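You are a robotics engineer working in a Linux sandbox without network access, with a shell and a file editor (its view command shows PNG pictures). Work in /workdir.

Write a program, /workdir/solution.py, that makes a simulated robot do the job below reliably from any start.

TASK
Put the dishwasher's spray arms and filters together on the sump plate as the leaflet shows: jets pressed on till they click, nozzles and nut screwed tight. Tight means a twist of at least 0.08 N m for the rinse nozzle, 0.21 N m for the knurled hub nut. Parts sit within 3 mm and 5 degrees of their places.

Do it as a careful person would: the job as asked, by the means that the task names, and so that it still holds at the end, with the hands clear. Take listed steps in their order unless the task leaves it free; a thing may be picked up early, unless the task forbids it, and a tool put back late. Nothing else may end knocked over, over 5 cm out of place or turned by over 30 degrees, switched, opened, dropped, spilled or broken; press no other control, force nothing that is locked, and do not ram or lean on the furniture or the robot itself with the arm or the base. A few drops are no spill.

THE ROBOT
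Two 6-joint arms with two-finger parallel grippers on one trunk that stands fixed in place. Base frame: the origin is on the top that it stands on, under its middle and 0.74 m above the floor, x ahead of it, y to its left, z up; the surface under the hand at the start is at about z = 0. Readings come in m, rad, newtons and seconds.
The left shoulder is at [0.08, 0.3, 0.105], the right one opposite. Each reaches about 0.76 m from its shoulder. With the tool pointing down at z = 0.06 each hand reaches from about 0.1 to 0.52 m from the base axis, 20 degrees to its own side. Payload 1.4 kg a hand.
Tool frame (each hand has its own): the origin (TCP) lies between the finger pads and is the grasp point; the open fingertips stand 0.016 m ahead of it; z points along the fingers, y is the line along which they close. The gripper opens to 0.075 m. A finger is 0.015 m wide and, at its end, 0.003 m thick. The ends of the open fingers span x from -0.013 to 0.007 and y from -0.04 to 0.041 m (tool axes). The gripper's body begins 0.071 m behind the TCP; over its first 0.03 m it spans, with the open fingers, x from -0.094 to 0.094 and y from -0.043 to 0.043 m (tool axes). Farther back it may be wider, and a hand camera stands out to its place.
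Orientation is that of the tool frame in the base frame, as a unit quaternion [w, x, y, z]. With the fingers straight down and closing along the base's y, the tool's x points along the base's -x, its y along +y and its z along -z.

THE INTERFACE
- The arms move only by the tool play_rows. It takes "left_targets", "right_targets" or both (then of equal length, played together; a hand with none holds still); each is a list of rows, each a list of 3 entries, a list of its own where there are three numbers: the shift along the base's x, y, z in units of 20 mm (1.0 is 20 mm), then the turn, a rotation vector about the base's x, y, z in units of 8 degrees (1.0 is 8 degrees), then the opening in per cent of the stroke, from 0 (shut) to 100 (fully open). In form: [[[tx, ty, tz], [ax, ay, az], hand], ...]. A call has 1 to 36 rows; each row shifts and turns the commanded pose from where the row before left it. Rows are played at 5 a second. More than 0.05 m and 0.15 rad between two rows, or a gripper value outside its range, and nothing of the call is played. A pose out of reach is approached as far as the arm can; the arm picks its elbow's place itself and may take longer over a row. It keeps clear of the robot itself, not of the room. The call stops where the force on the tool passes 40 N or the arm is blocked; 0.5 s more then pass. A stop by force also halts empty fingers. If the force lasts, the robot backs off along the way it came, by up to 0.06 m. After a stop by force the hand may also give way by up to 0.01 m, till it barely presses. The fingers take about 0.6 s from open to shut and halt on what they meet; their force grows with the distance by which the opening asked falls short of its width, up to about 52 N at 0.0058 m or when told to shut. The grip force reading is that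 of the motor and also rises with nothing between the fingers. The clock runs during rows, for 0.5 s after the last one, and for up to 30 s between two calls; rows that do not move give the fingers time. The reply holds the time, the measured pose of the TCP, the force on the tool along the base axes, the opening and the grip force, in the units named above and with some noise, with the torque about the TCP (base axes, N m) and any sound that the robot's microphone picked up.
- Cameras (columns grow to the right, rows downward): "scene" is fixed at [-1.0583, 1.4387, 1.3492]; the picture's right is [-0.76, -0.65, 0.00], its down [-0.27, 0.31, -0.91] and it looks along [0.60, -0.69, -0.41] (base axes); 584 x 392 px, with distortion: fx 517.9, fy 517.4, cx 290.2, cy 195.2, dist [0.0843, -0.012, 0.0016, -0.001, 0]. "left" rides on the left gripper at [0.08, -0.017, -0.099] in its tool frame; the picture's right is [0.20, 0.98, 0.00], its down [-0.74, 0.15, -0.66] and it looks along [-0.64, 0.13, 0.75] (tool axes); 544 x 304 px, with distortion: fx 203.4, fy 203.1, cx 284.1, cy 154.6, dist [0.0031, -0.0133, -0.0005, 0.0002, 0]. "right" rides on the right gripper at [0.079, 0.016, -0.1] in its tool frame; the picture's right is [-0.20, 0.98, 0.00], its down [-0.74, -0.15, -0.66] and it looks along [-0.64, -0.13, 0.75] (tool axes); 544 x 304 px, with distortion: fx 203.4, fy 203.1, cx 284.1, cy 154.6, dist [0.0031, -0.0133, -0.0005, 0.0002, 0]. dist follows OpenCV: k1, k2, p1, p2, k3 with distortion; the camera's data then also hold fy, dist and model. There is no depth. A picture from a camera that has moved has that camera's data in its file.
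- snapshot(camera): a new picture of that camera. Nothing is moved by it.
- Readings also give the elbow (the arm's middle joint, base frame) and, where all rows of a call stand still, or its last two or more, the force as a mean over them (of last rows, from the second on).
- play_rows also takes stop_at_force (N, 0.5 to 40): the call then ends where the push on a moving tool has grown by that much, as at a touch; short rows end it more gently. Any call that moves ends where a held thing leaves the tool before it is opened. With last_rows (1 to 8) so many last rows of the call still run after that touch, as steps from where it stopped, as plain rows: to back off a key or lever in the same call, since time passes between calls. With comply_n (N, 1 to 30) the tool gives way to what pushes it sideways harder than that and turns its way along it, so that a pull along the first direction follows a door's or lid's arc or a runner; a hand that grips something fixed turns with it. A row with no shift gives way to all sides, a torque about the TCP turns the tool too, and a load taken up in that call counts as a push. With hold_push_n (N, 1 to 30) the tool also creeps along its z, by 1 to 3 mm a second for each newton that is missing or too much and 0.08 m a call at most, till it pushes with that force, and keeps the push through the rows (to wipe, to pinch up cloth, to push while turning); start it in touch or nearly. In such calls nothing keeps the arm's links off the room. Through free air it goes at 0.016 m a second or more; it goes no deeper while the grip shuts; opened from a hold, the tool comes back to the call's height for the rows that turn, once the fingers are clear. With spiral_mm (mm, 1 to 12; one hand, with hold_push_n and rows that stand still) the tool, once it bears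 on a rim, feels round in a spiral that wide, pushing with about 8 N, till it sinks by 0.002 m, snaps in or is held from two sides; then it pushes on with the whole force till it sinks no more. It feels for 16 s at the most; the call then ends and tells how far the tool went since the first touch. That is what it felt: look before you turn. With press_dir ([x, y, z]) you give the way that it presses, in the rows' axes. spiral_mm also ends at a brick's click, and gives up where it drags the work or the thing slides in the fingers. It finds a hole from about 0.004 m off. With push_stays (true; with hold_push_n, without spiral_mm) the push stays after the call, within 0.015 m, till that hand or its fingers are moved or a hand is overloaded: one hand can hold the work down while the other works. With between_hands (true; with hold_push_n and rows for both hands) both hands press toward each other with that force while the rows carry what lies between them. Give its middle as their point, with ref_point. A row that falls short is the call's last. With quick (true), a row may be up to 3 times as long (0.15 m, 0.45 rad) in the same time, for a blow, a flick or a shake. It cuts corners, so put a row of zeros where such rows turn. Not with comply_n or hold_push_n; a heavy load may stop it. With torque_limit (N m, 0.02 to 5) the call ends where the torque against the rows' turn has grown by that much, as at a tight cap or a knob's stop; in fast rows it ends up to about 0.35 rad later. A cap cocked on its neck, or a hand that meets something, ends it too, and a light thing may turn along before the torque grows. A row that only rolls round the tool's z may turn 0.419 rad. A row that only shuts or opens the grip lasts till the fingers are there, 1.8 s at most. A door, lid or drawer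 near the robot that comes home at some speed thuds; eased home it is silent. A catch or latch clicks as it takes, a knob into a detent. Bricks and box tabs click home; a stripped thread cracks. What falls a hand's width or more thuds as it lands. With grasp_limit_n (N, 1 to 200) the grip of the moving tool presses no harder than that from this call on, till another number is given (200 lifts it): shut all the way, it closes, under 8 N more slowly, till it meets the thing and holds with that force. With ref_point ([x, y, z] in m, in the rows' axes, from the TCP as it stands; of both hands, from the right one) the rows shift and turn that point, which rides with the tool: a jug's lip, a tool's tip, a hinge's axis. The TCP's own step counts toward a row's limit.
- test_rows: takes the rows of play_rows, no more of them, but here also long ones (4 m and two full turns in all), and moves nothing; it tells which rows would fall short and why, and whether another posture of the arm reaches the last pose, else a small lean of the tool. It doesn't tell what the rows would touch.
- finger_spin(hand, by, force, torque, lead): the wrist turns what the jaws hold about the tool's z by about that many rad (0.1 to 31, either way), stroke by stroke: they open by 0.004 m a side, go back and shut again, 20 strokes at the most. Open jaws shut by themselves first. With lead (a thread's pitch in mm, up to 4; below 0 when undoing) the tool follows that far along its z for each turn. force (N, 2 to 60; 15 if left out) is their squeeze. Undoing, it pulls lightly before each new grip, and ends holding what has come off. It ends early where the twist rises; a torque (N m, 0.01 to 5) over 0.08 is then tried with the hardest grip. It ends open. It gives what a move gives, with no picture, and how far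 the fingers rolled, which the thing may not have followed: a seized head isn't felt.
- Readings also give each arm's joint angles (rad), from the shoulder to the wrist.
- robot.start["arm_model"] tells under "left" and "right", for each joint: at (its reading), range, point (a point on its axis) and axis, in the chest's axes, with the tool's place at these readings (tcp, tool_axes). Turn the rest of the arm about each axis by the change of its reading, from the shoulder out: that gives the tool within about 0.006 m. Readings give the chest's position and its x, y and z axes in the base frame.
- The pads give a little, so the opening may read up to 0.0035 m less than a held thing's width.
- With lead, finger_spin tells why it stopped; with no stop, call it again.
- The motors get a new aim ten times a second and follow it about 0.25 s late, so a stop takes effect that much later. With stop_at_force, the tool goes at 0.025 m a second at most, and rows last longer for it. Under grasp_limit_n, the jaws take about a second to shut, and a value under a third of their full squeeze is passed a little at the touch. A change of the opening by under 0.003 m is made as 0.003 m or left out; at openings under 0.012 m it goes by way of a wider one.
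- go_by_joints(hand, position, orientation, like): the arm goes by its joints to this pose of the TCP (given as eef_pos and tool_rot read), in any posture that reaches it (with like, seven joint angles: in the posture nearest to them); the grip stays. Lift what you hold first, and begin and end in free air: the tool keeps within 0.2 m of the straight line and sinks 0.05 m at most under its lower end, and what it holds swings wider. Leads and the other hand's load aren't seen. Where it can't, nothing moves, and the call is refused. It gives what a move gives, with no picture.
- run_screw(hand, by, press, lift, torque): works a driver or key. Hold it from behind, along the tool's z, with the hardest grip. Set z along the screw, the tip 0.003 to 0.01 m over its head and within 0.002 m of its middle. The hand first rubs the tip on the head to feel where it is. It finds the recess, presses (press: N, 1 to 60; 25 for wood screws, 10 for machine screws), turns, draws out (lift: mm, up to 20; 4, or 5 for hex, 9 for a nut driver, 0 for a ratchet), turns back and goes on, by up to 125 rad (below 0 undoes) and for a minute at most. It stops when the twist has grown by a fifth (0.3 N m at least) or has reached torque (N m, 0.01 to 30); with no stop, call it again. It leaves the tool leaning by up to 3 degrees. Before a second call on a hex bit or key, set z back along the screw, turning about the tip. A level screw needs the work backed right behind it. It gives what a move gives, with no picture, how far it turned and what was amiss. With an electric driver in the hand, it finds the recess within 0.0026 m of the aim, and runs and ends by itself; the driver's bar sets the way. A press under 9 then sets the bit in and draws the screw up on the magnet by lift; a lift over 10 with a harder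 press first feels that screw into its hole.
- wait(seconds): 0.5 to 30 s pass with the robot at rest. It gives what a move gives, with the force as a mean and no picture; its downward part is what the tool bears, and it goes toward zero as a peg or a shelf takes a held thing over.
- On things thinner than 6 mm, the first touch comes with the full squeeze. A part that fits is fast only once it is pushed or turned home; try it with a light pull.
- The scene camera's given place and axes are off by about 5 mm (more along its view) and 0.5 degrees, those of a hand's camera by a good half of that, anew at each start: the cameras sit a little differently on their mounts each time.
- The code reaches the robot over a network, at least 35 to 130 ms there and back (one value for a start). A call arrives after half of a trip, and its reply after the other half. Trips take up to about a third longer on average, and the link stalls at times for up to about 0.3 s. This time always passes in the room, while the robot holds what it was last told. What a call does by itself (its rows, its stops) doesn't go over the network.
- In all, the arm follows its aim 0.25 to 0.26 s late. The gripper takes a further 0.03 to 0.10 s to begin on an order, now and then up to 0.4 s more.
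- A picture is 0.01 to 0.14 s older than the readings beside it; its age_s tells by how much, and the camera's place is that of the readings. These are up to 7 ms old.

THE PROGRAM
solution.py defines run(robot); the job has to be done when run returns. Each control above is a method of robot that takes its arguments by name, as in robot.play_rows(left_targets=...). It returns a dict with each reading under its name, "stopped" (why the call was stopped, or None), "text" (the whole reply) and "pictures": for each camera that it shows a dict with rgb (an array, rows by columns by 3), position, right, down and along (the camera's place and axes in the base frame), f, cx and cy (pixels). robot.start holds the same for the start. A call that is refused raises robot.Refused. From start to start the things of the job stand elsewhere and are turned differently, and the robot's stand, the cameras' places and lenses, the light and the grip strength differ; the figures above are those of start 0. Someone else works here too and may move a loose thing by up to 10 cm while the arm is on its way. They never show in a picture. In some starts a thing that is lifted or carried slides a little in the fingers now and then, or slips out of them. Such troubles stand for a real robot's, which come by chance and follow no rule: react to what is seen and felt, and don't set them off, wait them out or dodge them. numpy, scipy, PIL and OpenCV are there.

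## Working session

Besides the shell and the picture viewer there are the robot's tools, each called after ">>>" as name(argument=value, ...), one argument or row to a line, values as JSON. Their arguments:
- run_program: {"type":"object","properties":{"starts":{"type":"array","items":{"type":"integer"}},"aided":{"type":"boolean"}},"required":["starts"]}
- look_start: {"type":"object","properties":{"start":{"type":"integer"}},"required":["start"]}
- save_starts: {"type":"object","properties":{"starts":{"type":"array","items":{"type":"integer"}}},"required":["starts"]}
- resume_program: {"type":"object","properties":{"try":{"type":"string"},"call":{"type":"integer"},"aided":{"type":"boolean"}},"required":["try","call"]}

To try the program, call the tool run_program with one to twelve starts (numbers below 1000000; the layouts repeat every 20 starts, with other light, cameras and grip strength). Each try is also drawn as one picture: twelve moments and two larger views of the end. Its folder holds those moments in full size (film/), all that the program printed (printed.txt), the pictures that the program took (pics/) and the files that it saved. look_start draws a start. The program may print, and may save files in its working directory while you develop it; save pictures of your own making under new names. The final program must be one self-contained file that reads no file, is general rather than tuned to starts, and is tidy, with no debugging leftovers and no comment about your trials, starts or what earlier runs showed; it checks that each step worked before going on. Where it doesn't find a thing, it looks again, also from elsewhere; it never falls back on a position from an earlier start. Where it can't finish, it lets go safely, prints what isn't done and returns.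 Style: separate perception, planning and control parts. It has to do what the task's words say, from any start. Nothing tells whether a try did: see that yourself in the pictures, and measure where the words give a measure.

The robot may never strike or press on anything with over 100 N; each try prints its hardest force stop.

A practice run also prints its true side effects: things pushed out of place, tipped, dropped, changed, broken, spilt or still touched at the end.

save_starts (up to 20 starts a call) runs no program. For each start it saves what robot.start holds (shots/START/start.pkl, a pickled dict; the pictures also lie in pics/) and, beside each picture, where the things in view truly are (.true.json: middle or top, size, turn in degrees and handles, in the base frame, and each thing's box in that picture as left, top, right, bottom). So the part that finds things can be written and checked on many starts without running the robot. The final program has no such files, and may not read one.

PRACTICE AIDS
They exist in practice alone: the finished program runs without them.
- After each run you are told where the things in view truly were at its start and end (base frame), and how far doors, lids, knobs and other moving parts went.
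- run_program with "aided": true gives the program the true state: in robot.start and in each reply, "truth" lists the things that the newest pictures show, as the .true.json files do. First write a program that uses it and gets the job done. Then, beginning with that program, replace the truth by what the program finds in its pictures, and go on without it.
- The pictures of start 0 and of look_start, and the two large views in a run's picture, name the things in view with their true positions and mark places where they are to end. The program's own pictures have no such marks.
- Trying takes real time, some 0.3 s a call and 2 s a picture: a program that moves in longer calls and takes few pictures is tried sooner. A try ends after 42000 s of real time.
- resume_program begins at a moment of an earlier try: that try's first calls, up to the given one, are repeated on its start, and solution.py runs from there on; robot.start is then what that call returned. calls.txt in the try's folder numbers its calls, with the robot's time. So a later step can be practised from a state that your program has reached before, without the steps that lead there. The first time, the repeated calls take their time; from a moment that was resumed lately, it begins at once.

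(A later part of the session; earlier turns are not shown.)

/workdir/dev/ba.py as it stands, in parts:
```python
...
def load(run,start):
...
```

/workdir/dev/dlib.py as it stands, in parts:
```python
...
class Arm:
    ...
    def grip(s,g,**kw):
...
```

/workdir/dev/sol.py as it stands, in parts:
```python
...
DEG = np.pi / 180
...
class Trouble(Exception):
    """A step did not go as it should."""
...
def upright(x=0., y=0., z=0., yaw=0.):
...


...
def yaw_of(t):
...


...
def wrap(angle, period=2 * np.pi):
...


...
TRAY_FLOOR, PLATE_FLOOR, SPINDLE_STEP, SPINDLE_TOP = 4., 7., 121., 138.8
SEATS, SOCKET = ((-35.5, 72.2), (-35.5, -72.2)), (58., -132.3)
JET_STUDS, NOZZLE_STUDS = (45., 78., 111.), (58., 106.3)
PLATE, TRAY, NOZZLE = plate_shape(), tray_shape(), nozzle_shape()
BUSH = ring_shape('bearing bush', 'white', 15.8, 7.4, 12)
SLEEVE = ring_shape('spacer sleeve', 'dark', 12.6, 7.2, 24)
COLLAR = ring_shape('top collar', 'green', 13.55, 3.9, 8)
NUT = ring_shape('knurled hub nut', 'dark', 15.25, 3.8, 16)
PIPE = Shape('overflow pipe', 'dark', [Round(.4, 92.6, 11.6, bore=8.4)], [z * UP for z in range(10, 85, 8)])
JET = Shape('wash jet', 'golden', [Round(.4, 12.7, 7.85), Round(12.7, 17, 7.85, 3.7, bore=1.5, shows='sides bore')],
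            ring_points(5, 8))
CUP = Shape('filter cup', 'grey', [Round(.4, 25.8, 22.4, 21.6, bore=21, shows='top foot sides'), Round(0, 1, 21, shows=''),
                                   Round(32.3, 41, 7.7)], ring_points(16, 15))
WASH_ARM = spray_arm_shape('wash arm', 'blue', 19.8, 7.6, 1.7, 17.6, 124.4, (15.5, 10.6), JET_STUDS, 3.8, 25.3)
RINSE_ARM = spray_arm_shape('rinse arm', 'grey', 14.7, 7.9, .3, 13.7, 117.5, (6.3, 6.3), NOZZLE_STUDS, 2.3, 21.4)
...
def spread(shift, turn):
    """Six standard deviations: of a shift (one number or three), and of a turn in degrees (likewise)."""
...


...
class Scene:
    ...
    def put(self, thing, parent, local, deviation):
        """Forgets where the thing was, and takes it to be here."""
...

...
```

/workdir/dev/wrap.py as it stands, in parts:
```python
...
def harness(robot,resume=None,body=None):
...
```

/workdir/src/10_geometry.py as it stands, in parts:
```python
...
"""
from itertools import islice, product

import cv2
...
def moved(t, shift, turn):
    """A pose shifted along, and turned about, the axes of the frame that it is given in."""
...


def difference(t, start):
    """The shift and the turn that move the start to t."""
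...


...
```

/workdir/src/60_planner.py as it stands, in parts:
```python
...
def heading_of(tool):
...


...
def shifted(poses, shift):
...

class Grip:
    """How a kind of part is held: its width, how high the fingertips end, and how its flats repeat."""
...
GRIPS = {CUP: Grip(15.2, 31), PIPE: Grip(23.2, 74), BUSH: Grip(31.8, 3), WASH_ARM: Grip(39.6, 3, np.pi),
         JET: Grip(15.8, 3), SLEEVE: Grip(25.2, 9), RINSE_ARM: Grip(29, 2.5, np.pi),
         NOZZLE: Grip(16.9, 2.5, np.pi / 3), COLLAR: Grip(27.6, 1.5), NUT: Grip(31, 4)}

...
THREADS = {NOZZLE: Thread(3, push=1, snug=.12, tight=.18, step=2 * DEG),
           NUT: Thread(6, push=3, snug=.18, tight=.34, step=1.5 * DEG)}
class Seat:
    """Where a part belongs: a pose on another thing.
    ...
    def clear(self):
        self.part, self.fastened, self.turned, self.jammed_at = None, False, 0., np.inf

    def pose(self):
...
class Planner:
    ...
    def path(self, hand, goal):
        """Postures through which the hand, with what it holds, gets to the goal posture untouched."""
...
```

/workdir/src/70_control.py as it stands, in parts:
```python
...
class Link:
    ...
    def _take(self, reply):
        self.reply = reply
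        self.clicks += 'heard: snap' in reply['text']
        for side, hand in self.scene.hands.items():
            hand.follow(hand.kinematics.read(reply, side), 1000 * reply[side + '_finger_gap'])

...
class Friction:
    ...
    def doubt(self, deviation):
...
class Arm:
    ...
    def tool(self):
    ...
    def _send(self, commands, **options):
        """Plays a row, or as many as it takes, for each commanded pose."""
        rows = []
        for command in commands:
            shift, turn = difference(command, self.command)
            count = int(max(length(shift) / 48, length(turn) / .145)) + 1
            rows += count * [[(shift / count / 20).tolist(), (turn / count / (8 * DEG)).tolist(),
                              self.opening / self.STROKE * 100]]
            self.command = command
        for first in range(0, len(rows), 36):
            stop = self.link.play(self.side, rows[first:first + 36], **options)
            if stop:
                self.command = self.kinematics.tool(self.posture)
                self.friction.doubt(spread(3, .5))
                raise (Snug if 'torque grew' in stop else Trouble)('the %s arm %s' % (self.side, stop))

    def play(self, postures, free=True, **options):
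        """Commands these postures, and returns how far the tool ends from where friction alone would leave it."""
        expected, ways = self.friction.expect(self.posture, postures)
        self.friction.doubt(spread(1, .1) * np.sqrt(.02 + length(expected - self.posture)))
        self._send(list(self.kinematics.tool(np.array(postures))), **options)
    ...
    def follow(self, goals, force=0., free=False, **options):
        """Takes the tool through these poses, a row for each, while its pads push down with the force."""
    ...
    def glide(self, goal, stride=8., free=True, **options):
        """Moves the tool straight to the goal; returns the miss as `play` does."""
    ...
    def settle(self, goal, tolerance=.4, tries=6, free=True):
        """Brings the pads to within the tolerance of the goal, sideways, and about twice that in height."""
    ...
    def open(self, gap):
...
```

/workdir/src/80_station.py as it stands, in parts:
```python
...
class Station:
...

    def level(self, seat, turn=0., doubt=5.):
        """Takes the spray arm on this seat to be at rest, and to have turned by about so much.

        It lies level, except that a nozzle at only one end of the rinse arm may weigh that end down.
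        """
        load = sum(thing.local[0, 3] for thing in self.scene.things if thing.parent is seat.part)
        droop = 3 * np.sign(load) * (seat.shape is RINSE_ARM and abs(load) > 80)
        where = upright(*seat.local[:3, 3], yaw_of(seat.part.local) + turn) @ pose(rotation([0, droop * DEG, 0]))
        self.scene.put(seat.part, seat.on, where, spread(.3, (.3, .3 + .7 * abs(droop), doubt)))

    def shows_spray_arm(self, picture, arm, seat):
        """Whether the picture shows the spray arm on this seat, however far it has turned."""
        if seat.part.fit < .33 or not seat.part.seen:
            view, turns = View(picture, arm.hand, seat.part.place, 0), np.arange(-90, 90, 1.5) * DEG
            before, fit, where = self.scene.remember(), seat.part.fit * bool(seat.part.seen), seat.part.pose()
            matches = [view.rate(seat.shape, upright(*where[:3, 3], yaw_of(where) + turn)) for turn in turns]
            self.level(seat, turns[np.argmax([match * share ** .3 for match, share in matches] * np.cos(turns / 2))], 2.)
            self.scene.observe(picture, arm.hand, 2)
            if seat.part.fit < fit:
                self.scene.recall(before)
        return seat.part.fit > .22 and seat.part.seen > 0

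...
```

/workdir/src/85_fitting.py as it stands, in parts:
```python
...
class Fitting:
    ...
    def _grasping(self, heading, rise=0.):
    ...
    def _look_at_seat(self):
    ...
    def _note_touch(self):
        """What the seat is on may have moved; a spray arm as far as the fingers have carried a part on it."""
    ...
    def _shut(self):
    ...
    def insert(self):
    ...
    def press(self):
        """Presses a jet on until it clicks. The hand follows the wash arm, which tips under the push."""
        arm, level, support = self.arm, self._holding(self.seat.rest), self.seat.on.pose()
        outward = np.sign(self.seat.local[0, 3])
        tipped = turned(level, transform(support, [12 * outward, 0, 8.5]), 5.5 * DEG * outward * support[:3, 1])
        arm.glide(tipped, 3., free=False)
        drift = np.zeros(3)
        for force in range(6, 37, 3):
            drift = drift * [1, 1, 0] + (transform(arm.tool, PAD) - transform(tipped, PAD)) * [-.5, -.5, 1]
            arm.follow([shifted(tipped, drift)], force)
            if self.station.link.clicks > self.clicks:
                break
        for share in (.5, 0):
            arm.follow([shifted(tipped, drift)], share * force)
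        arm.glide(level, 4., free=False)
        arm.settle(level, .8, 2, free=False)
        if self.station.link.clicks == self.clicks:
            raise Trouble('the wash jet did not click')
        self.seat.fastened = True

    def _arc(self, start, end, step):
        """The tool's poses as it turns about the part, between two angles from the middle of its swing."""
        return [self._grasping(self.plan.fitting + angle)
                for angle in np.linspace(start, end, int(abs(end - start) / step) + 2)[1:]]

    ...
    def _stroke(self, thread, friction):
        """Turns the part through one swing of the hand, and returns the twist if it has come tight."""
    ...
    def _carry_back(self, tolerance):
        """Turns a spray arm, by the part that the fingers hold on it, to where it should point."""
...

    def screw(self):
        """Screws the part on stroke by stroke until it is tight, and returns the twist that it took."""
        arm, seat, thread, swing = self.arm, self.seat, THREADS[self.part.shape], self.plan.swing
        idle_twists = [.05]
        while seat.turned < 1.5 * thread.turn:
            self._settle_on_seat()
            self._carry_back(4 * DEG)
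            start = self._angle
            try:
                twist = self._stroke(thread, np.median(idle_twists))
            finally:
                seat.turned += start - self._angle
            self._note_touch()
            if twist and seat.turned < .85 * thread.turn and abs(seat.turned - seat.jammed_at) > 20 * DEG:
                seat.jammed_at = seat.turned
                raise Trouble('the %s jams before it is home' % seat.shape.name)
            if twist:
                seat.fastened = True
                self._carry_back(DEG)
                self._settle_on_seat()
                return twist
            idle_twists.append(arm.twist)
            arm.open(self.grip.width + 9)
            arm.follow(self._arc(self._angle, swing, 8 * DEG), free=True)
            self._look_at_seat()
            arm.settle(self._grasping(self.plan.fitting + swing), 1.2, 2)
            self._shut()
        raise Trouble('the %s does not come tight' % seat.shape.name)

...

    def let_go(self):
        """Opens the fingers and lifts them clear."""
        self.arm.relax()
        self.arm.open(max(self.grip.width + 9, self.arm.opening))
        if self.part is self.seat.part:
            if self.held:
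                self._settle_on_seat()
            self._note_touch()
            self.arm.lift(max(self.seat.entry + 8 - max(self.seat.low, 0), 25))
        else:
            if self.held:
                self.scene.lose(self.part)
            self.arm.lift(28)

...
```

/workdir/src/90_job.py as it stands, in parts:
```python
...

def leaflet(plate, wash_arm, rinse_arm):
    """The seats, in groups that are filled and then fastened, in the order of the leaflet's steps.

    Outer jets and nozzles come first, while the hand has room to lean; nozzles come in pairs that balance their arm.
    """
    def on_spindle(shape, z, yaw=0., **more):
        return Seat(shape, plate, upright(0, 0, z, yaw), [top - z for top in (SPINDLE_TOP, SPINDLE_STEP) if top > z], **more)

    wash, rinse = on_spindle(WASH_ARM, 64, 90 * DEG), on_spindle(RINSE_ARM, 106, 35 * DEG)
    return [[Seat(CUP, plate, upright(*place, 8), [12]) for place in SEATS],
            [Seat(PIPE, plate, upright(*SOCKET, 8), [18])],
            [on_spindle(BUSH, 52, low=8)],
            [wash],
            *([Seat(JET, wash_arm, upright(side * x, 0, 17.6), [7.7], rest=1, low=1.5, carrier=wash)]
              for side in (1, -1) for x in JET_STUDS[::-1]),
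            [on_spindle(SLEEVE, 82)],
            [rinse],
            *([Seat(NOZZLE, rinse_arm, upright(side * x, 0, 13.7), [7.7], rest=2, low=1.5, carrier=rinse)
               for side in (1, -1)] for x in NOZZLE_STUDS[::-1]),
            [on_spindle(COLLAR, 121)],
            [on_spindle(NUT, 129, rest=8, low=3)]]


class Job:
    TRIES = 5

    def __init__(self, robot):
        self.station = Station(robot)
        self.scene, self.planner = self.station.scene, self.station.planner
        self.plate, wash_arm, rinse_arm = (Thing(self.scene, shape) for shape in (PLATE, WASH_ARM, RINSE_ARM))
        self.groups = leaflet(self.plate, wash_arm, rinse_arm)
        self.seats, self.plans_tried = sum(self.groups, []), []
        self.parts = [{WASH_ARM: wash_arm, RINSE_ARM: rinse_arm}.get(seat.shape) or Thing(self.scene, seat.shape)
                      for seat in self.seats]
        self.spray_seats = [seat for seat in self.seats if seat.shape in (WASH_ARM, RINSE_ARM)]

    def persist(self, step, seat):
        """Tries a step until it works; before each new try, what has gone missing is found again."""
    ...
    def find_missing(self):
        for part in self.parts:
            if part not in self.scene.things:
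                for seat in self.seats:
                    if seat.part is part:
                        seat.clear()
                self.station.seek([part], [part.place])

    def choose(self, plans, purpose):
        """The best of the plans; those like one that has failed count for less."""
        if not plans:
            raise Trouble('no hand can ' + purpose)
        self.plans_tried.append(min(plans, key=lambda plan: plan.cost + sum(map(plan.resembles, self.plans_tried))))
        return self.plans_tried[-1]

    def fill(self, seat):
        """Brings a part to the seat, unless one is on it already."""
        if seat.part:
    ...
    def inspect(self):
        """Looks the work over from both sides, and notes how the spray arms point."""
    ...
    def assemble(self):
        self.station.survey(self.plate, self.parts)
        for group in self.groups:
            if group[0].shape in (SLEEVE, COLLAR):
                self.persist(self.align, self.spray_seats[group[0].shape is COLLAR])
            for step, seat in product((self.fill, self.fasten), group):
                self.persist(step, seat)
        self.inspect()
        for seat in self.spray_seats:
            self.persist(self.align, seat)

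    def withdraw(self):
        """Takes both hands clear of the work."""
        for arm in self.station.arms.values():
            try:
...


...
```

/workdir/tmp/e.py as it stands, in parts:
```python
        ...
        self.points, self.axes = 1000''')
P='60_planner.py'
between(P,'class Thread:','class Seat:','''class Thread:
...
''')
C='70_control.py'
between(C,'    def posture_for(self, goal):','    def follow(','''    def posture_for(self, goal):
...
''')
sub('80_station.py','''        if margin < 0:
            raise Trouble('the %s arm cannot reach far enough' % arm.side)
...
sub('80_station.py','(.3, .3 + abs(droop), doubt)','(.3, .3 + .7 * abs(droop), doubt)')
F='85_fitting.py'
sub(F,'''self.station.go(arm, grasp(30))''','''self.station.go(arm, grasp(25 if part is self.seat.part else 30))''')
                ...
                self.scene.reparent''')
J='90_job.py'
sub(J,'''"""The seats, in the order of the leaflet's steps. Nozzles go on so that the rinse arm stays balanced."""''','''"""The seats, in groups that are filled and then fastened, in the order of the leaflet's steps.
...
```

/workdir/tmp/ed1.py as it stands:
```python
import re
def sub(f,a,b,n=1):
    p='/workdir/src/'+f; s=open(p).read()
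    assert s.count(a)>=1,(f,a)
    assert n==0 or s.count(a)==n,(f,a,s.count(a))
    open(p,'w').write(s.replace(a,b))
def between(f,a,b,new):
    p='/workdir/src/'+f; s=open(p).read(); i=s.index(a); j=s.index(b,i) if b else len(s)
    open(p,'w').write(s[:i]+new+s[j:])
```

View /workdir/tmp/g.png

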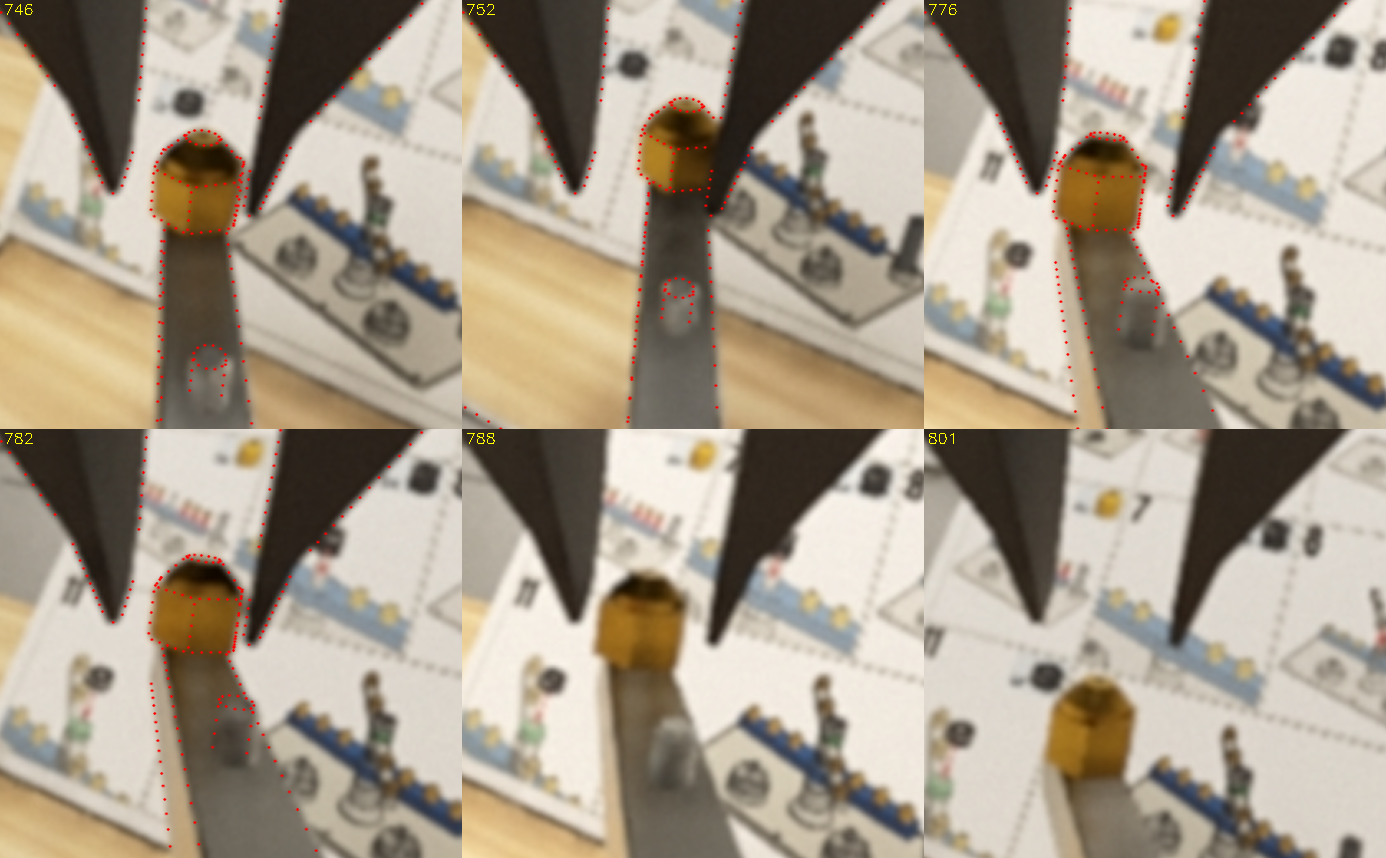

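```bash
cd /workdir && cp -r src tmp/src_v3 && cat > tmp/e31.py <<'EOF'
from ed1 import *
J,F,P,C,S='90_job.py','85_fitting.py','60_planner.py','70_control.py','80_station.py'
between(J,'def leaflet','class Job','''def leaflet(plate, wash_arm, rinse_arm):
    """The seats, in the order of the leaflet's steps.

    Jets and nozzles come in an order that leaves the hand room to lean and keeps the light rinse arm balanced.
    """
    def on_spindle(shape, z, yaw=0., **more):
        ledges = [top - z for top in (SPINDLE_TOP, SPINDLE_STEP) if top > z]
        return Seat(shape, plate, upright(0, 0, z, yaw), ledges, **more)

    wash, rinse = on_spindle(WASH_ARM, 64, 90 * DEG), on_spindle(RINSE_ARM, 106, 35 * DEG)
    inner, outer = NOZZLE_STUDS
    return [*(Seat(CUP, plate, upright(*place, 8), [12]) for place in SEATS),
            Seat(PIPE, plate, upright(*SOCKET, 8), [18]),
            on_spindle(BUSH, 52, low=8),
            wash,
            *(Seat(JET, wash_arm, upright(side * x, 0, 17.6), [7.7], rest=1, low=1.5, carrier=wash)
              for side in (1, -1) for x in JET_STUDS[::-1]),
            on_spindle(SLEEVE, 82),
            rinse,
            *(Seat(NOZZLE, rinse_arm, upright(x, 0, 13.7), [7.7], rest=2, low=1.5, carrier=rinse)
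              for x in (-inner, outer, -outer, inner)),
            on_spindle(COLLAR, 121),
            on_spindle(NUT, 129, rest=8, low=3)]


''')
sub(J,'''        self.groups = leaflet(self.plate, wash_arm, rinse_arm)
        self.seats, self.plans_tried = sum(self.groups, []), []
''','''        self.seats, self.plans_tried = leaflet(self.plate, wash_arm, rinse_arm), []
''')
between(J,'        for group in self.groups','    def withdraw','''        for seat in self.seats:
            if seat.shape in (SLEEVE, COLLAR):
                self.persist(self.align, self.spray_seats[seat.shape is COLLAR])
            self.persist(self.fill, seat)
            self.persist(self.fasten, seat)
        for _ in range(4):
            self.inspect()
            if all(abs(seat.misalignment) < 2.5 * DEG for seat in self.spray_seats):
                return
            for seat in self.spray_seats:
                self.persist(self.align, seat)
        raise Trouble('the spray arms do not stay as the leaflet shows')

''')
between(S,'    def level','    def shows_spray_arm','''    def level(self, seat, turn=0., doubt=5.):
        """Takes the spray arm on this seat to lie level, and to have turned by about so much."""
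        where = upright(*seat.local[:3, 3], yaw_of(seat.part.local) + turn)
        self.scene.put(seat.part, seat.on, where, spread(.3, (.3, .3, doubt)))

''')
sub(P,'JET: Grip(15.8, 3)','JET: Grip(15.8, 4.5)'); sub(P,'Grip(16.9, 2.5,','Grip(16.9, 4,')
sub(P,'self.part, self.fastened, self.turned, self.jammed_at = None, False, 0., np.inf','self.part, self.fastened, self.turned, self.stops = None, False, 0., []')
sub(C,"self.clicks += 'heard: snap' in reply['text']","self.clicks += ('heard: snap' in reply['text']) - ('heard: pop' in reply['text'])")
between(F,'        for share in (.5, 0):','    def _arc','''        arm.follow([shifted(tipped, drift)], force / 2)
        arm.open(self.grip.width + 4)   # held any longer, the jet could be prised off again
        arm.glide(level, 4., free=False)
        if self.station.link.clicks <= self.clicks:
            raise Trouble('the wash jet did not click on')
        self.seat.fastened = True

''')
between(F,'    def screw','    def let_go','''    def _regrip(self):
        """Grips the part by two flats as far back in the swing as possible, but not where it has just stopped."""
        arm, swing, stop = self.arm, self.plan.swing, self._angle
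        angles = stop + np.arange(-2, 3) * 60 * DEG
        angles = angles[(angles < swing + 6 * DEG) & (angles > min(25 * DEG - swing, stop - DEG))]
        angle = swing if stop < 6 * DEG - swing else max(angles, key=lambda angle: (angle != stop, angle), default=stop)
        arm.open(self.grip.width + 9)
        arm.follow(self._arc(stop, angle, 8 * DEG), free=True)
        self._look_at_seat()
        arm.settle(self._grasping(self.plan.fitting + angle), 1.2, 2)
        self._shut()

    def screw(self):
        """Screws the part on stroke by stroke until it is tight, and returns the twist that it took.

        A finger that catches on something feels the same, so it has to stop at the same turn in a second grip.
        """
        arm, seat, thread = self.arm, self.seat, THREADS[self.part.shape]
        idle_twists = [.05]
        self._settle_on_seat()
        while seat.turned < 1.5 * thread.turn:
            self._carry_back(4 * DEG)
            start = self._angle
            try:
                twist = self._stroke(thread, np.median(idle_twists))
            finally:
                seat.turned += start - self._angle
            self._note_touch()
            self._settle_on_seat()
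            if twist:
                seat.stops = [stop for stop in seat.stops if abs(seat.turned - stop) < 30 * DEG] + [seat.turned]
                seat.fastened = len(seat.stops) > (1 if seat.turned > .85 * thread.turn else 2)
                self._carry_back(DEG)
                if seat.fastened:
                    return twist
                if len(seat.stops) > 1:
                    raise Trouble('the %s jams before it is home' % seat.shape.name)
            else:
                idle_twists.append(arm.twist)
            self._regrip()
        raise Trouble('the %s does not come tight' % seat.shape.name)

    def _settle_on_seat(self):
        """From now on the part, which the fingers are around, is taken to ride on its seat."""
        share = self.seat.turned / THREADS[self.part.shape].turn if self.part.shape in THREADS else 0
        rise = self.seat.rest * max(1 - share, 0) * (not self.seat.fastened)
        yaw = heading_of(self.arm.tool) if self.part.shape is NOZZLE else yaw_of(self.part.pose())
        yaw = wrap(yaw - yaw_of(self.seat.pose()), self.part.shape.period or 2 * np.pi)
        self.scene.put(self.part, self.seat.on, self.seat.local @ upright(z=rise, yaw=yaw),
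                       spread((.3, .3, .5), (.7, .7, 4 * bool(self.grip.period))))

''')
EOF
cd tmp && python3 e31.py && cd .. && python3 build.py && cat > solution.py <<'EOF'
import sys; sys.path.insert(0,'/workdir/dev')
from wrap import *
def body(job):
    for i in (6,7,8,9,10): job.persist(job.fill,job.seats[i]); job.persist(job.fasten,job.seats[i])
def run(robot): harness(robot,resume=(25,304,18),body=body)
EOF
grep -o "heard.*" -h runs/02[2-5]*/trace.txt | sort | uniq -c; python3 - <<'EOF'
import pickle,glob,collections,re
c=collections.Counter()
for d in glob.glob('/workdir/runs/02[2-5]_*'):
    try: log=pickle.load(open(d+'/log.pkl','rb'))
    except Exception: continue
    for n,k,r in log:
        for l in r['text'].split('\n'):
            if not l.startswith(('t:','left_','right_','chest')): c[re.sub(r'[-\d.]+','#',l)[:170]]+=1
for l,n in c.most_common(30): print(n,l)
EOF
```

```text
      3 heard: pop']
    147 heard: snap']
      1 heard: thud', 'stopped in row 18 (right hand): the held thing left the tool; the commanded pose is now the measured one']
15162 right joints allow a turn about the tool's z of: [#, #]
8151 left joints allow a turn about the tool's z of: [#, #]
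6031 taken
4210 head pan, tilt: [#, #]
576 stops so far: #, the hardest at # N
147 heard: snap
130 stopped in row # (right hand): the torque grew by the amount asked; the commanded pose is now the measured one
26 stopped in row # (left hand): the torque grew by the amount asked; the commanded pose is now the measured one
4 stopped in row # (right hand): the held thing left the tool; the commanded pose is now the measured one
3 heard: pop
1 stopped in row # (left hand): the held thing left the tool; the commanded pose is now the measured one
1 right hand out of reach, approached as far as the arm can: row # (row #: the arm would meet the robot's body; short by # m and # rad)
1 stopped in row # (right hand): the force on the tool passed its limit at # N (the readings are from after the stop); the commanded pose is now the measured one
1 right hand out of reach, approached as far as the arm can: row # (row #: the arm can't take that pose from this posture; short by # m and # rad)
1 right hand out of reach, approached as far as the arm can: row # (row #: joint # at its end (# is at the shoulder); short by # m and # rad)
1 heard: thud
```

>>> resume_program(
  try="025_start18",
  call=304,
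  aided=true,
)

```text
start 18: the program ran to its end; ended at 785 s after 200 calls; force stops 0; side effects: none; picture: runs/026_start18/film.png
truly, at the start (base frame, m): sump plate middle [0.333, -0.023, 0.07], turned -91.0 degrees; filter cup middle [0.45, 0.345, 0.025], turned -90.0 degrees; filter cup middle [0.445, -0.335, 0.025], turned -90.0 degrees; overflow pipe middle [0.445, -0.402, 0.051], turned -90.0 degrees; bearing bush middle [0.388, 0.368, 0.01], turned -90.0 degrees; wash arm middle [0.35, 0.228, 0.017], turned 0.0 degrees; spacer sleeve middle [0.388, 0.308, 0.016], turned -90.0 degrees; rinse arm middle [0.35, -0.265, 0.015], turned 0.0 degrees; top collar middle [0.381, -0.35, 0.008], turned -177.0 degrees; knurled hub nut middle [0.36, -0.404, 0.012], turned -90.0 degrees; wash jet middle [0.242, 0.37, 0.013], turned -90.0 degrees; wash jet middle [0.242, 0.315, 0.013], turned -90.0 degrees; wash jet middle [0.288, 0.37, 0.013], turned -90.0 degrees; wash jet middle [0.288, 0.315, 0.013], turned -90.0 degrees; wash jet middle [0.334, 0.37, 0.013], turned -90.0 degrees; wash jet middle [0.374, 0.272, 0.013], turned -179.0 degrees
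truly, at the end (base frame, m): sump plate middle [0.333, -0.023, 0.07], turned -91.0 degrees; filter cup middle [0.298, 0.05, 0.029], turned -103.0 degrees; filter cup middle [0.296, -0.095, 0.029], turned -89.0 degrees; overflow pipe middle [0.388, -0.156, 0.055], turned -50.0 degrees; bearing bush middle [0.333, -0.024, 0.058], turned -139.0 degrees; wash arm middle [0.333, -0.023, 0.077], turned -93.0 degrees; spacer sleeve middle [0.388, 0.308, 0.016], turned -90.0 degrees; rinse arm middle [0.35, -0.265, 0.015], turned 0.0 degrees; top collar middle [0.381, -0.35, 0.008], turned -177.0 degrees; knurled hub nut middle [0.36, -0.404, 0.012], turned -90.0 degrees; wash jet middle [0.339, 0.088, 0.09], turned 167.0 degrees; wash jet middle [0.329, -0.101, 0.09], turned -173.0 degrees; wash jet middle [0.331, -0.068, 0.09], turned -155.0 degrees; wash jet middle [0.327, -0.134, 0.09], turned -147.0 degrees; wash jet middle [0.338, 0.055, 0.09], turned -151.0 degrees; wash jet middle [0.336, 0.022, 0.09], turned 165.0 degrees
```

```bash
cd /workdir && grep -v "aim\|felt\|placed" runs/026_start18/trace.txt | cut -c1-150; python3 tmp/a6.py 26 18 314 328 "wash arm" | cut -c1-120
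```

```text
[304 521s] STEP 6 wash jet fasten cpu 0
[305 528s]  plan right cost 2.1 lean 5 take 43 fit 43 swing 0 from [330. -97.  83.]
[313 538s]  took ['0.58/1.00', '0.47/1.00', 'grip'] gap 14.7 fit 0.36 in hand [ 0.94 -0.11 21.78]
[318 544s]   robot: ['heard: snap']
[321 548s]  pressed 15 (true [ 328. -100.] z[82. 99.] yaw -174.0 tilt 0)
[325 552s] STEP 7 wash jet fill cpu 2
[326 558s]  plan left cost 5.0 lean 15 take 19 fit -49 swing 0 from [285. 371.   4.]
[335 568s]  took ['0.41/1.00', '0.42/1.00', 'grip'] gap 15.0 fit 0.45 in hand [ 2.84  0.15 18.47]
[346 584s] STEP 7 wash jet fasten cpu 6
[347 592s]  plan right cost 2.3 lean 10 take 26 fit 26 swing 0 from [330. -65.  83.]
[356 604s]  took ['0.47/1.00', '0.45/1.00', 'grip'] gap 15.0 fit 0.42 in hand [ 1.48 -0.1  19.8 ]
[363 612s]   robot: ['heard: snap']
[365 614s]   robot: ["right hand out of reach, approached as far as the arm can: row 1 (row 1: the arm can't take that pose from this posture; short b
[366 616s]  pressed 21 (true [329. -68.] z[80. 98.] yaw -157.0 tilt 2)
[370 619s] STEP 8 wash jet fill cpu 8
[371 626s]  plan left cost 3.9 lean 10 take 53 fit -49 swing 0 from [239. 371.   4.]
[379 634s]  took ['0.50/1.00', '0.48/1.00', 'grip'] gap 15.0 fit 0.42 in hand [ 1.71  0.13 19.63]
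[393 653s] STEP 8 wash jet fasten cpu 12
[393 653s]  plan left cost 2.2 lean 10 take -48 fit -48 swing 0 from [339.  92.  82.]
[401 661s]  took ['0.45/1.00', '0.50/1.00', 'grip'] gap 14.7 fit 0.48 in hand [ 2.38  0.09 20.2 ]
[407 668s]   robot: ['heard: snap']
[410 672s]  pressed 18 (true [341.  87.] z[82. 99.] yaw 166.0 tilt 0)
[414 676s] STEP 9 wash jet fill cpu 14
[414 676s]  plan left cost 4.2 lean 10 take 13 fit -48 swing 0 from [331. 372.   4.]
[422 687s]  took ['0.49/1.00', '0.45/1.00', 'grip'] gap 14.7 fit 0.41 in hand [ 1.79  0.18 17.98]
[438 707s] STEP 9 wash jet fasten cpu 19
[438 707s]  plan left cost 2.4 lean 10 take -49 fit -49 swing 0 from [338.  59.  83.]
[446 716s]  took ['0.55/1.00', '0.51/1.00', 'grip'] gap 14.7 fit 0.38 in hand [ 2.42  0.08 19.4 ]
[451 722s]   robot: ['heard: snap']
[454 726s]  pressed 15 (true [338.  54.] z[82. 99.] yaw -151.0 tilt 0)
[458 730s] STEP 10 wash jet fill cpu 21
[458 730s]  plan left cost 4.6 lean 10 take -19 fit -33 swing 0 from [372. 274.   4.]
[468 742s]  took ['0.54/1.00', '0.38/1.00', 'grip'] gap 15.0 fit 0.40 in hand [ 3.75  0.18 19.68]
[483 761s] STEP 10 wash jet fasten cpu 25
[483 761s]  plan left cost 2.6 lean 15 take -33 fit -33 swing 0 from [335.  26.  83.]
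[492 771s]  took ['0.48/1.00', '0.53/1.00', 'grip'] gap 15.0 fit 0.58 in hand [ 3.13  0.15 21.39]
[497 777s]   robot: ['heard: snap']
[500 781s]  pressed 15 (true [336.  22.] z[82. 99.] yaw 165.0 tilt 0)
[504 784s] END cpu 28
314 r 4 q [37 11 96 58 86 -3] gap 15 F [2 3 2] T0.01 [327 -91 104] h41 l14 y-93.0 t4 
315 r 2 q [37 12 96 58 86 -3] gap 15 F [-2 -1  4] T0.00 [326 -91 101] h41 l14 y-93.0 t5 
316 r 2 q [37 12 96 58 86 -4] gap 15 F [ 0 -1  8] T-0.05 [326 -90 100] h41 l14 y-93.0 t5 
317 r 2 q [37 12 96 58 86 -4] gap 15 F [-1 -1 10] T-0.02 [326 -91  98] h41 l13 y-93.0 t6 
318 r 2 q [37 12 97 58 86 -4] gap 15 F [ 1  1 14] T0.00 [326 -90  97] h41 l14 y-93.0 t7 heard: snap
319 r 2 q [37 12 97 58 86 -4] gap 15 F [-1  0  7] T-0.01 [326 -90  99] h41 l14 y-93.0 t6 
320 r 2 q [37 12 97 58 86 -4] gap 20 F [-1  0  3] T0.02 [326 -91  98] h41 l14 y-93.0 t4 
321 r 4 q [39 15 91 64 90 -2] gap 20 F [-3 -3 -1] T0.04 [326 -87 107] h41 l10 y-94.0 t0 
322 r 2 q [39 15 91 64 90 -2] gap 20 F [0 0 0] T0.00 [326 -87 107] h41 l10 y-94.0 t0 
323 r 2 q [39 15 91 64 90 -2] gap 25 F [1 0 0] T-0.02 [326 -87 107] h41 l10 y-94.0 t0 
324 r 4 q [39 15 85 69 90 -2] gap 25 F [-2 -2 -1] T0.00 [327 -87 131] h41 l11 y-94.0 t0 
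325 snap
326 r 20 q [-57 -29 115  69  89  -5] gap 25 F [-1  1  0] T0.04 [ 165 -465  175] h-52 l25 y-94.0 t0 
327 l 2 q [-50 -26 114  71  91   2] gap 29 F [1 0 0] T0.01 [182 448 170] h52 l21 y-94.0 t0 
```

```bash
cd /workdir && python3 tmp/a6.py 26 18 356 371 "wash arm" | cut -c1-100; python3 - <<'EOF'
import pickle
log=pickle.load(open('/workdir/runs/026_start18/log.pkl','rb'))
print([l for l in log[365-304][2]['text'].split('\n') if 'reach' in l], log[365-304][1], log[365-304][2]['stopped'])
EOF
```

```text
356 snap
357 r 3 q [40 12 95 55 90 17] gap 15 F [1 2 1] T-0.04 [327 -57 106] h24 l17 y-95.0 t4 
358 r 2 q [41 12 96 54 90 17] gap 15 F [1 1 6] T-0.01 [324 -55 105] h25 l17 y-95.0 t5 
359 r 2 q [40 12 96 54 90 17] gap 15 F [-2 -2  8] T-0.02 [326 -57 103] h25 l17 y-95.0 t5 
360 r 2 q [41 12 96 54 90 17] gap 15 F [ 1  0 12] T0.03 [324 -55 103] h25 l17 y-95.0 t5 
361 r 2 q [40 12 96 54 89 17] gap 15 F [-2 -1 12] T0.00 [326 -57 102] h24 l17 y-95.0 t5 
362 r 2 q [41 12 96 54 89 17] gap 15 F [ 1  0 18] T0.03 [324 -55 101] h25 l17 y-95.0 t6 
363 r 2 q [40 12 96 54 89 17] gap 15 F [-2 -2 20] T-0.02 [325 -57  99] h25 l16 y-95.0 t6 heard: snap
364 r 2 q [41 12 97 53 89 17] gap 15 F [ 0 -2 12] T0.01 [324 -55 102] h25 l17 y-95.0 t6 
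365 r 2 q [41 11 96 53 89 17] gap 20 F [-1 -1  0] T-0.02 [325 -55 105] h25 l18 y-95.0 t4 right hand 
366 r 3 q [42 11 96 54 92 17] gap 20 F [-2 -2  0] T0.01 [323 -53 106] h25 l19 y-95.0 t2 
367 r 2 q [ 42   7 102  47  92  17] gap 20 F [2 1 3] T-0.05 [325 -55 106] h25 l23 y-94.0 t4 
368 r 2 q [ 42   7 102  47  92  17] gap 25 F [1 2 1] T-0.01 [325 -55 106] h25 l23 y-94.0 t4 
369 r 4 q [ 41   2 103  46  91  16] gap 25 F [ 0  0 -2] T0.01 [325 -57 129] h26 l28 y-94.0 t0 
370 snap
["right hand out of reach, approached as far as the arm can: row 1 (row 1: the arm can't take that pose from this posture; short by 0.0 m and 0.087 rad)"] {'right_targets': [[[0.0, 0.0, 0.0], [0.0, 0.0, 0.0], 26.400000000000002], [[0.0, 0.0, 0.0], [0.0, 0.0, 0.0], 26.400000000000002]]} None
```

```bash
cd /workdir && python3 - <<'EOF'
import pickle,glob,re,numpy as np
for d in sorted(glob.glob('/workdir/runs/0[12]*')):
    try: log=pickle.load(open(d+'/log.pkl','rb'))
    except Exception: continue
    for i,(n,k,r) in enumerate(log):
        if 'left the tool' in r['text']:
            side='left' if 'left_targets' in k else 'right'
            j=i-1
            while not (log[j][0]=='play_rows' and log[j][1].get(side+'_targets',[[0,0,1]])[-1][2]>0): j-=1
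            p=np.array(r[side+'_eef_pos'])
            print(d[14:],i,side,'t',r['t'],'shut at',j+1,log[j+1][2]['t'],'prev t',log[i-1][2].get('t'),'rows',len(k[side+'_targets']),r['stopped'][:20],'gap',log[j+1][2][side+'_finger_gap'],'from',log[j+1][2][side+'_eef_pos'],'at',p)
            for m in range(i,min(i+25,len(log))):
                T=[t for t in log[m][2].get('truth',[]) if t['tilt']>8]
                if T: print('    ',m,[(t['name'],t['centre'],t['tilt']) for t in T]); break
EOF
grep -h "slip\|left the" runs/0[12]*/printed.txt runs/0[12]*/trace.txt | cut -c1-150 | head -20; ls runs | cut -c1-3 | uniq -c | tr '\n' ' '
```

```text
017_start1 27 right t 691.8 shut at 26 689.7 prev t 689.7 rows 17 stopped in row 4 (ri gap 0.0045 from [0.3754, 0.0092, 0.1452] at [0.3725 0.0065 0.1412]
022_start2 53 right t 135.4 shut at 50 129.1 prev t 130.9 rows 23 stopped in row 18 (r gap 0.0149 from [0.4447, -0.3838, 0.0487] at [ 0.31   -0.001   0.1929]
     53 [('filter cup', [0.355, 0.044, 0.031], 96)]
022_start7 468 right t 693.9 shut at 466 692.1 prev t None rows 4 stopped in row 4 (ri gap 0.0283 from [0.3477, -0.2619, 0.0243] at [ 0.3497 -0.2607  0.0555]
022_start8 169 left t 292.9 shut at 167 290.9 prev t None rows 4 stopped in row 4 (le gap 0.0374 from [0.3475, 0.2789, 0.0189] at [0.347  0.2799 0.0479]
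024_start16 457 right t 684.9 shut at 454 681.2 prev t 683.1 rows 15 stopped in row 3 (ri gap 0.0282 from [0.3537, -0.2444, 0.0226] at [ 0.3506 -0.248   0.1291]
024_start3 806 right t 1189.5 shut at 805 1186.2 prev t 1186.2 rows 27 stopped in row 4 (ri gap 0.0133 from [0.4234, 0.0417, 0.1446] at [ 0.4576 -0.0385  0.1663]
Trying again, because the right arm stopped in row 18 (right hand): the held thing left the tool; the commanded pose is now the measured one.
Trying again, because the right arm stopped in row 4 (right hand): the held thing left the tool; the commanded pose is now the measured one.
Trying again, because the left arm stopped in row 4 (left hand): the held thing left the tool; the commanded pose is now the measured one.
Trying again, because the right arm stopped in row 3 (right hand): the held thing left the tool; the commanded pose is now the measured one.
Trying again, because the right arm stopped in row 4 (right hand): the held thing left the tool; the commanded pose is now the measured one.
[53 135s]   robot: ['heard: thud', 'stopped in row 18 (right hand): the held thing left the tool; the commanded pose is now the measured one']
[53 135s]   TROUBLE in go : the right arm stopped in row 18 (right hand): the held thing left the tool; the commanded pose is now the measured one
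[468 694s]   robot: ['stopped in row 4 (right hand): the held thing left the tool; the commanded pose is now the measured one']
[468 694s]   TROUBLE in follow : the right arm stopped in row 4 (right hand): the held thing left the tool; the commanded pose is now the measured one
[169 293s]   robot: ['stopped in row 4 (left hand): the held thing left the tool; the commanded pose is now the measured one']
[169 293s]   TROUBLE in follow : the left arm stopped in row 4 (left hand): the held thing left the tool; the commanded pose is now the measured one
[457 685s]   robot: ['stopped in row 3 (right hand): the held thing left the tool; the commanded pose is now the measured one']
[457 685s]   TROUBLE in go : the right arm stopped in row 3 (right hand): the held thing left the tool; the commanded pose is now the measured one
[806 1190s]   robot: ['right hand out of reach, approached as far as the arm can: row 3 (row 3: joint 4 at its end (1 is at the shoulder); short by 0.
[806 1190s]   TROUBLE in go : the right arm stopped in row 4 (right hand): the held thing left the tool; the commanded pose is now the measured one
      1 002       1 003       1 004       1 005       1 006       8 007       1 008       1 009       1 010       1 011       1 012       1 013       1 014       1 015       1 016       1 017       1 018       1 019      12 020       2 021       8 022       1 023      12 024       6 025       1 026 
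```

```bash
cd /workdir && cat > tmp/e32.py <<'EOF'
from ed1 import *
C='70_control.py'
sub('10_geometry.py','from itertools import islice, product\n','import re\nfrom itertools import islice, product\n')
sub(C,'''                raise (Snug if 'torque grew' in stop else Trouble)('the %s arm %s' % (self.side, stop))
''','''                raise (Snug if 'torque grew' in stop else Trouble)('the %s arm %s' % (self.side, stop))
        for metres, radians in re.findall(r'short by ([\\d.]+) m and ([\\d.]+) rad', self.link.reply['text'])[-1:]:
            shift, turn = difference(self.kinematics.tool(self.posture), self.command)
            self.command = moved(self.command, shift * (float(metres) > .001), turn * (float(radians) > .01))
            self.friction.doubt(spread(3, 1))
''')
EOF
cd tmp && python3 e32.py && cd .. && python3 build.py final && wc solution.py
```

```text
  2084  12105 105469 solution.py
```

>>> run_program(
  starts=[103,118],
)

```text
start 103: the program ran to its end; ended at 2094 s after 1275 calls; force stops 0; side effects: none; picture: runs/027_start103/film.png
truly, at the start (base frame, m): sump plate middle [0.332, -0.01, 0.07], turned -90.0 degrees; filter cup middle [0.45, 0.345, 0.025], turned -90.0 degrees; filter cup middle [0.445, -0.335, 0.025], turned -90.0 degrees; overflow pipe middle [0.445, -0.402, 0.051], turned -90.0 degrees; bearing bush middle [0.388, 0.368, 0.01], turned -90.0 degrees; wash arm middle [0.35, 0.228, 0.017], turned 0.0 degrees; spacer sleeve middle [0.386, 0.289, 0.016], turned 28.0 degrees; rinse arm middle [0.35, -0.265, 0.015], turned 0.0 degrees; top collar middle [0.36, -0.342, 0.008], turned -90.0 degrees; knurled hub nut middle [0.36, -0.404, 0.012], turned -90.0 degrees; wash jet middle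 [0.242, 0.37, 0.013], turned -90.0 degrees; wash jet middle [0.242, 0.315, 0.013], turned -90.0 degrees; wash jet middle [0.288, 0.37, 0.013], turned -90.0 degrees; wash jet middle [0.288, 0.315, 0.013], turned -90.0 degrees; wash jet middle [0.334, 0.37, 0.013], turned -90.0 degrees; wash jet middle [0.334, 0.315, 0.013], turned -90.0 degrees
truly, at the end (base frame, m): sump plate middle [0.332, -0.01, 0.07], turned -90.0 degrees; filter cup middle [0.296, 0.062, 0.029], turned -102.0 degrees; filter cup middle [0.296, -0.082, 0.029], turned -89.0 degrees; overflow pipe middle [0.388, -0.142, 0.055], turned -50.0 degrees; wash arm middle [0.331, -0.011, 0.077], turned -93.0 degrees; spacer sleeve middle [0.332, -0.01, 0.094], turned -10.0 degrees; rinse arm middle [0.332, -0.01, 0.117], turned 33.0 degrees; top collar middle [0.332, -0.01, 0.125], turned -45.0 degrees; knurled hub nut middle [0.332, -0.01, 0.137], turned -66.0 degrees; wash jet middle [0.334, 0.034, 0.09], turned -179.0 degrees; wash jet middle [0.335, 0.067, 0.09], turned -175.0 degrees; wash jet middle [0.326, -0.121, 0.09], turned -177.0 degrees; wash jet middle [0.337, 0.1, 0.09], turned -150.0 degrees; wash jet middle [0.329, -0.056, 0.09], turned -165.0 degrees; wash jet middle [0.327, -0.089, 0.09], turned -151.0 degrees; rinse nozzle middle [0.381, 0.022, 0.128], turned 29.0 degrees
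The rinse nozzle is tight at 0.25 N m.
The rinse nozzle is tight at 0.26 N m.
The rinse nozzle is tight at 0.26 N m.
The rinse nozzle is tight at 0.19 N m.
The knurled hub nut is tight at 0.35 N m.
Everything is fitted.

start 118: the program ran to its end; ended at 1755 s after 996 calls; force stops 0; side effects: none; picture: runs/027_start118/film.png
truly, at the start (base frame, m): sump plate middle [0.333, -0.023, 0.07], turned -91.0 degrees; filter cup middle [0.45, 0.345, 0.025], turned -90.0 degrees; filter cup middle [0.445, -0.335, 0.025], turned -90.0 degrees; overflow pipe middle [0.445, -0.402, 0.051], turned -90.0 degrees; bearing bush middle [0.388, 0.368, 0.01], turned -90.0 degrees; wash arm middle [0.35, 0.228, 0.017], turned 0.0 degrees; spacer sleeve middle [0.388, 0.308, 0.016], turned -90.0 degrees; rinse arm middle [0.35, -0.265, 0.015], turned 0.0 degrees; top collar middle [0.381, -0.35, 0.008], turned -177.0 degrees; knurled hub nut middle [0.36, -0.404, 0.012], turned -90.0 degrees; wash jet middle [0.242, 0.37, 0.013], turned -90.0 degrees; wash jet middle [0.242, 0.315, 0.013], turned -90.0 degrees; wash jet middle [0.288, 0.37, 0.013], turned -90.0 degrees; wash jet middle [0.288, 0.315, 0.013], turned -90.0 degrees; wash jet middle [0.334, 0.37, 0.013], turned -90.0 degrees; wash jet middle [0.374, 0.272, 0.013], turned -179.0 degrees
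truly, at the end (base frame, m): sump plate middle [0.333, -0.023, 0.07], turned -91.0 degrees; filter cup middle [0.298, 0.05, 0.029], turned -104.0 degrees; filter cup middle [0.297, -0.095, 0.029], turned -90.0 degrees; overflow pipe middle [0.388, -0.156, 0.055], turned -44.0 degrees; bearing bush middle [0.333, -0.023, 0.058], turned -152.0 degrees; wash arm middle [0.333, -0.023, 0.077], turned -93.0 degrees; spacer sleeve middle [0.333, -0.023, 0.094], turned -144.0 degrees; rinse arm middle [0.303, -0.165, 0.024], turned 24.0 degrees; top collar middle [0.381, -0.35, 0.008], turned -176.0 degrees; knurled hub nut middle [0.36, -0.404, 0.012], turned -90.0 degrees; wash jet middle [0.328, -0.134, 0.09], turned -173.0 degrees; wash jet middle [0.329, -0.101, 0.09], turned -166.0 degrees; wash jet middle [0.331, -0.068, 0.09], turned 142.0 degrees; rinse nozzle middle [0.245, -0.342, 0.013], turned -90.0 degrees; rinse nozzle middle [0.245, -0.402, 0.013], turned -90.0 degrees; rinse nozzle middle [0.3, -0.342, 0.013], turned -90.0 degrees
Trying again, because the right arm stopped in row 9 (right hand): the held thing left the tool; the commanded pose is now the measured one.
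Trying again, because not to be found: rinse arm.
Trying again, because not to be found: rinse arm.
Trying again, because not to be found: rinse arm.
Stopped, because not to be found: rinse arm.
Not done: rinse arm, rinse nozzle, rinse nozzle, rinse nozzle, rinse nozzle, top collar, knurled hub nut
```

```bash
cd /workdir && ls runs/027_start118 runs/027_start118/film && ls runs/027_start118/pics | wc -l && grep -n "left the tool\|thud" runs/027_start118/calls.txt | cut -c1-300; head -c 600 runs/027_start118/calls.txt
```

```text
runs/027_start118:
calls.txt
film
film.png
pics
printed.txt
solution.py

runs/027_start118/film:
00_0s.png
01_52s.png
02_145s.png
03_201s.png
04_282s.png
05_396s.png
06_616s.png
07_846s.png
08_1044s.png
09_1227s.png
10_1511s.png
11_1755s.png
636
1 3.8 s play_rows
2 4.8 s play_rows
3 8.2 s play_rows
4 8.3 s snapshot
5 16.7 s play_rows
6 16.7 s snapshot
7 18.0 s play_rows
8 21.7 s play_rows
9 21.7 s snapshot
10 26.6 s play_rows
11 26.6 s snapshot
12 31.8 s play_rows
13 31.8 s snapshot
14 37.5 s play_rows
15 38.5 s play_rows
16 42.3 s play_rows
17 42.4 s snapshot
18 51.6 s play_rows
19 51.6 s snapshot
20 53.0 s play_rows
21 56.4 s play_rows
22 56.5 s snapshot
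23 61.4 s play_rows
24 61.4 s snapshot
25 62.7 s play_rows
26 65.2 s play_rows
27 65.2 s snapshot
28 68.0 s play_rows
29 68.0 s snapshot
30 72.4 s play_rows
31 72.4 s snapshot
32 78
```

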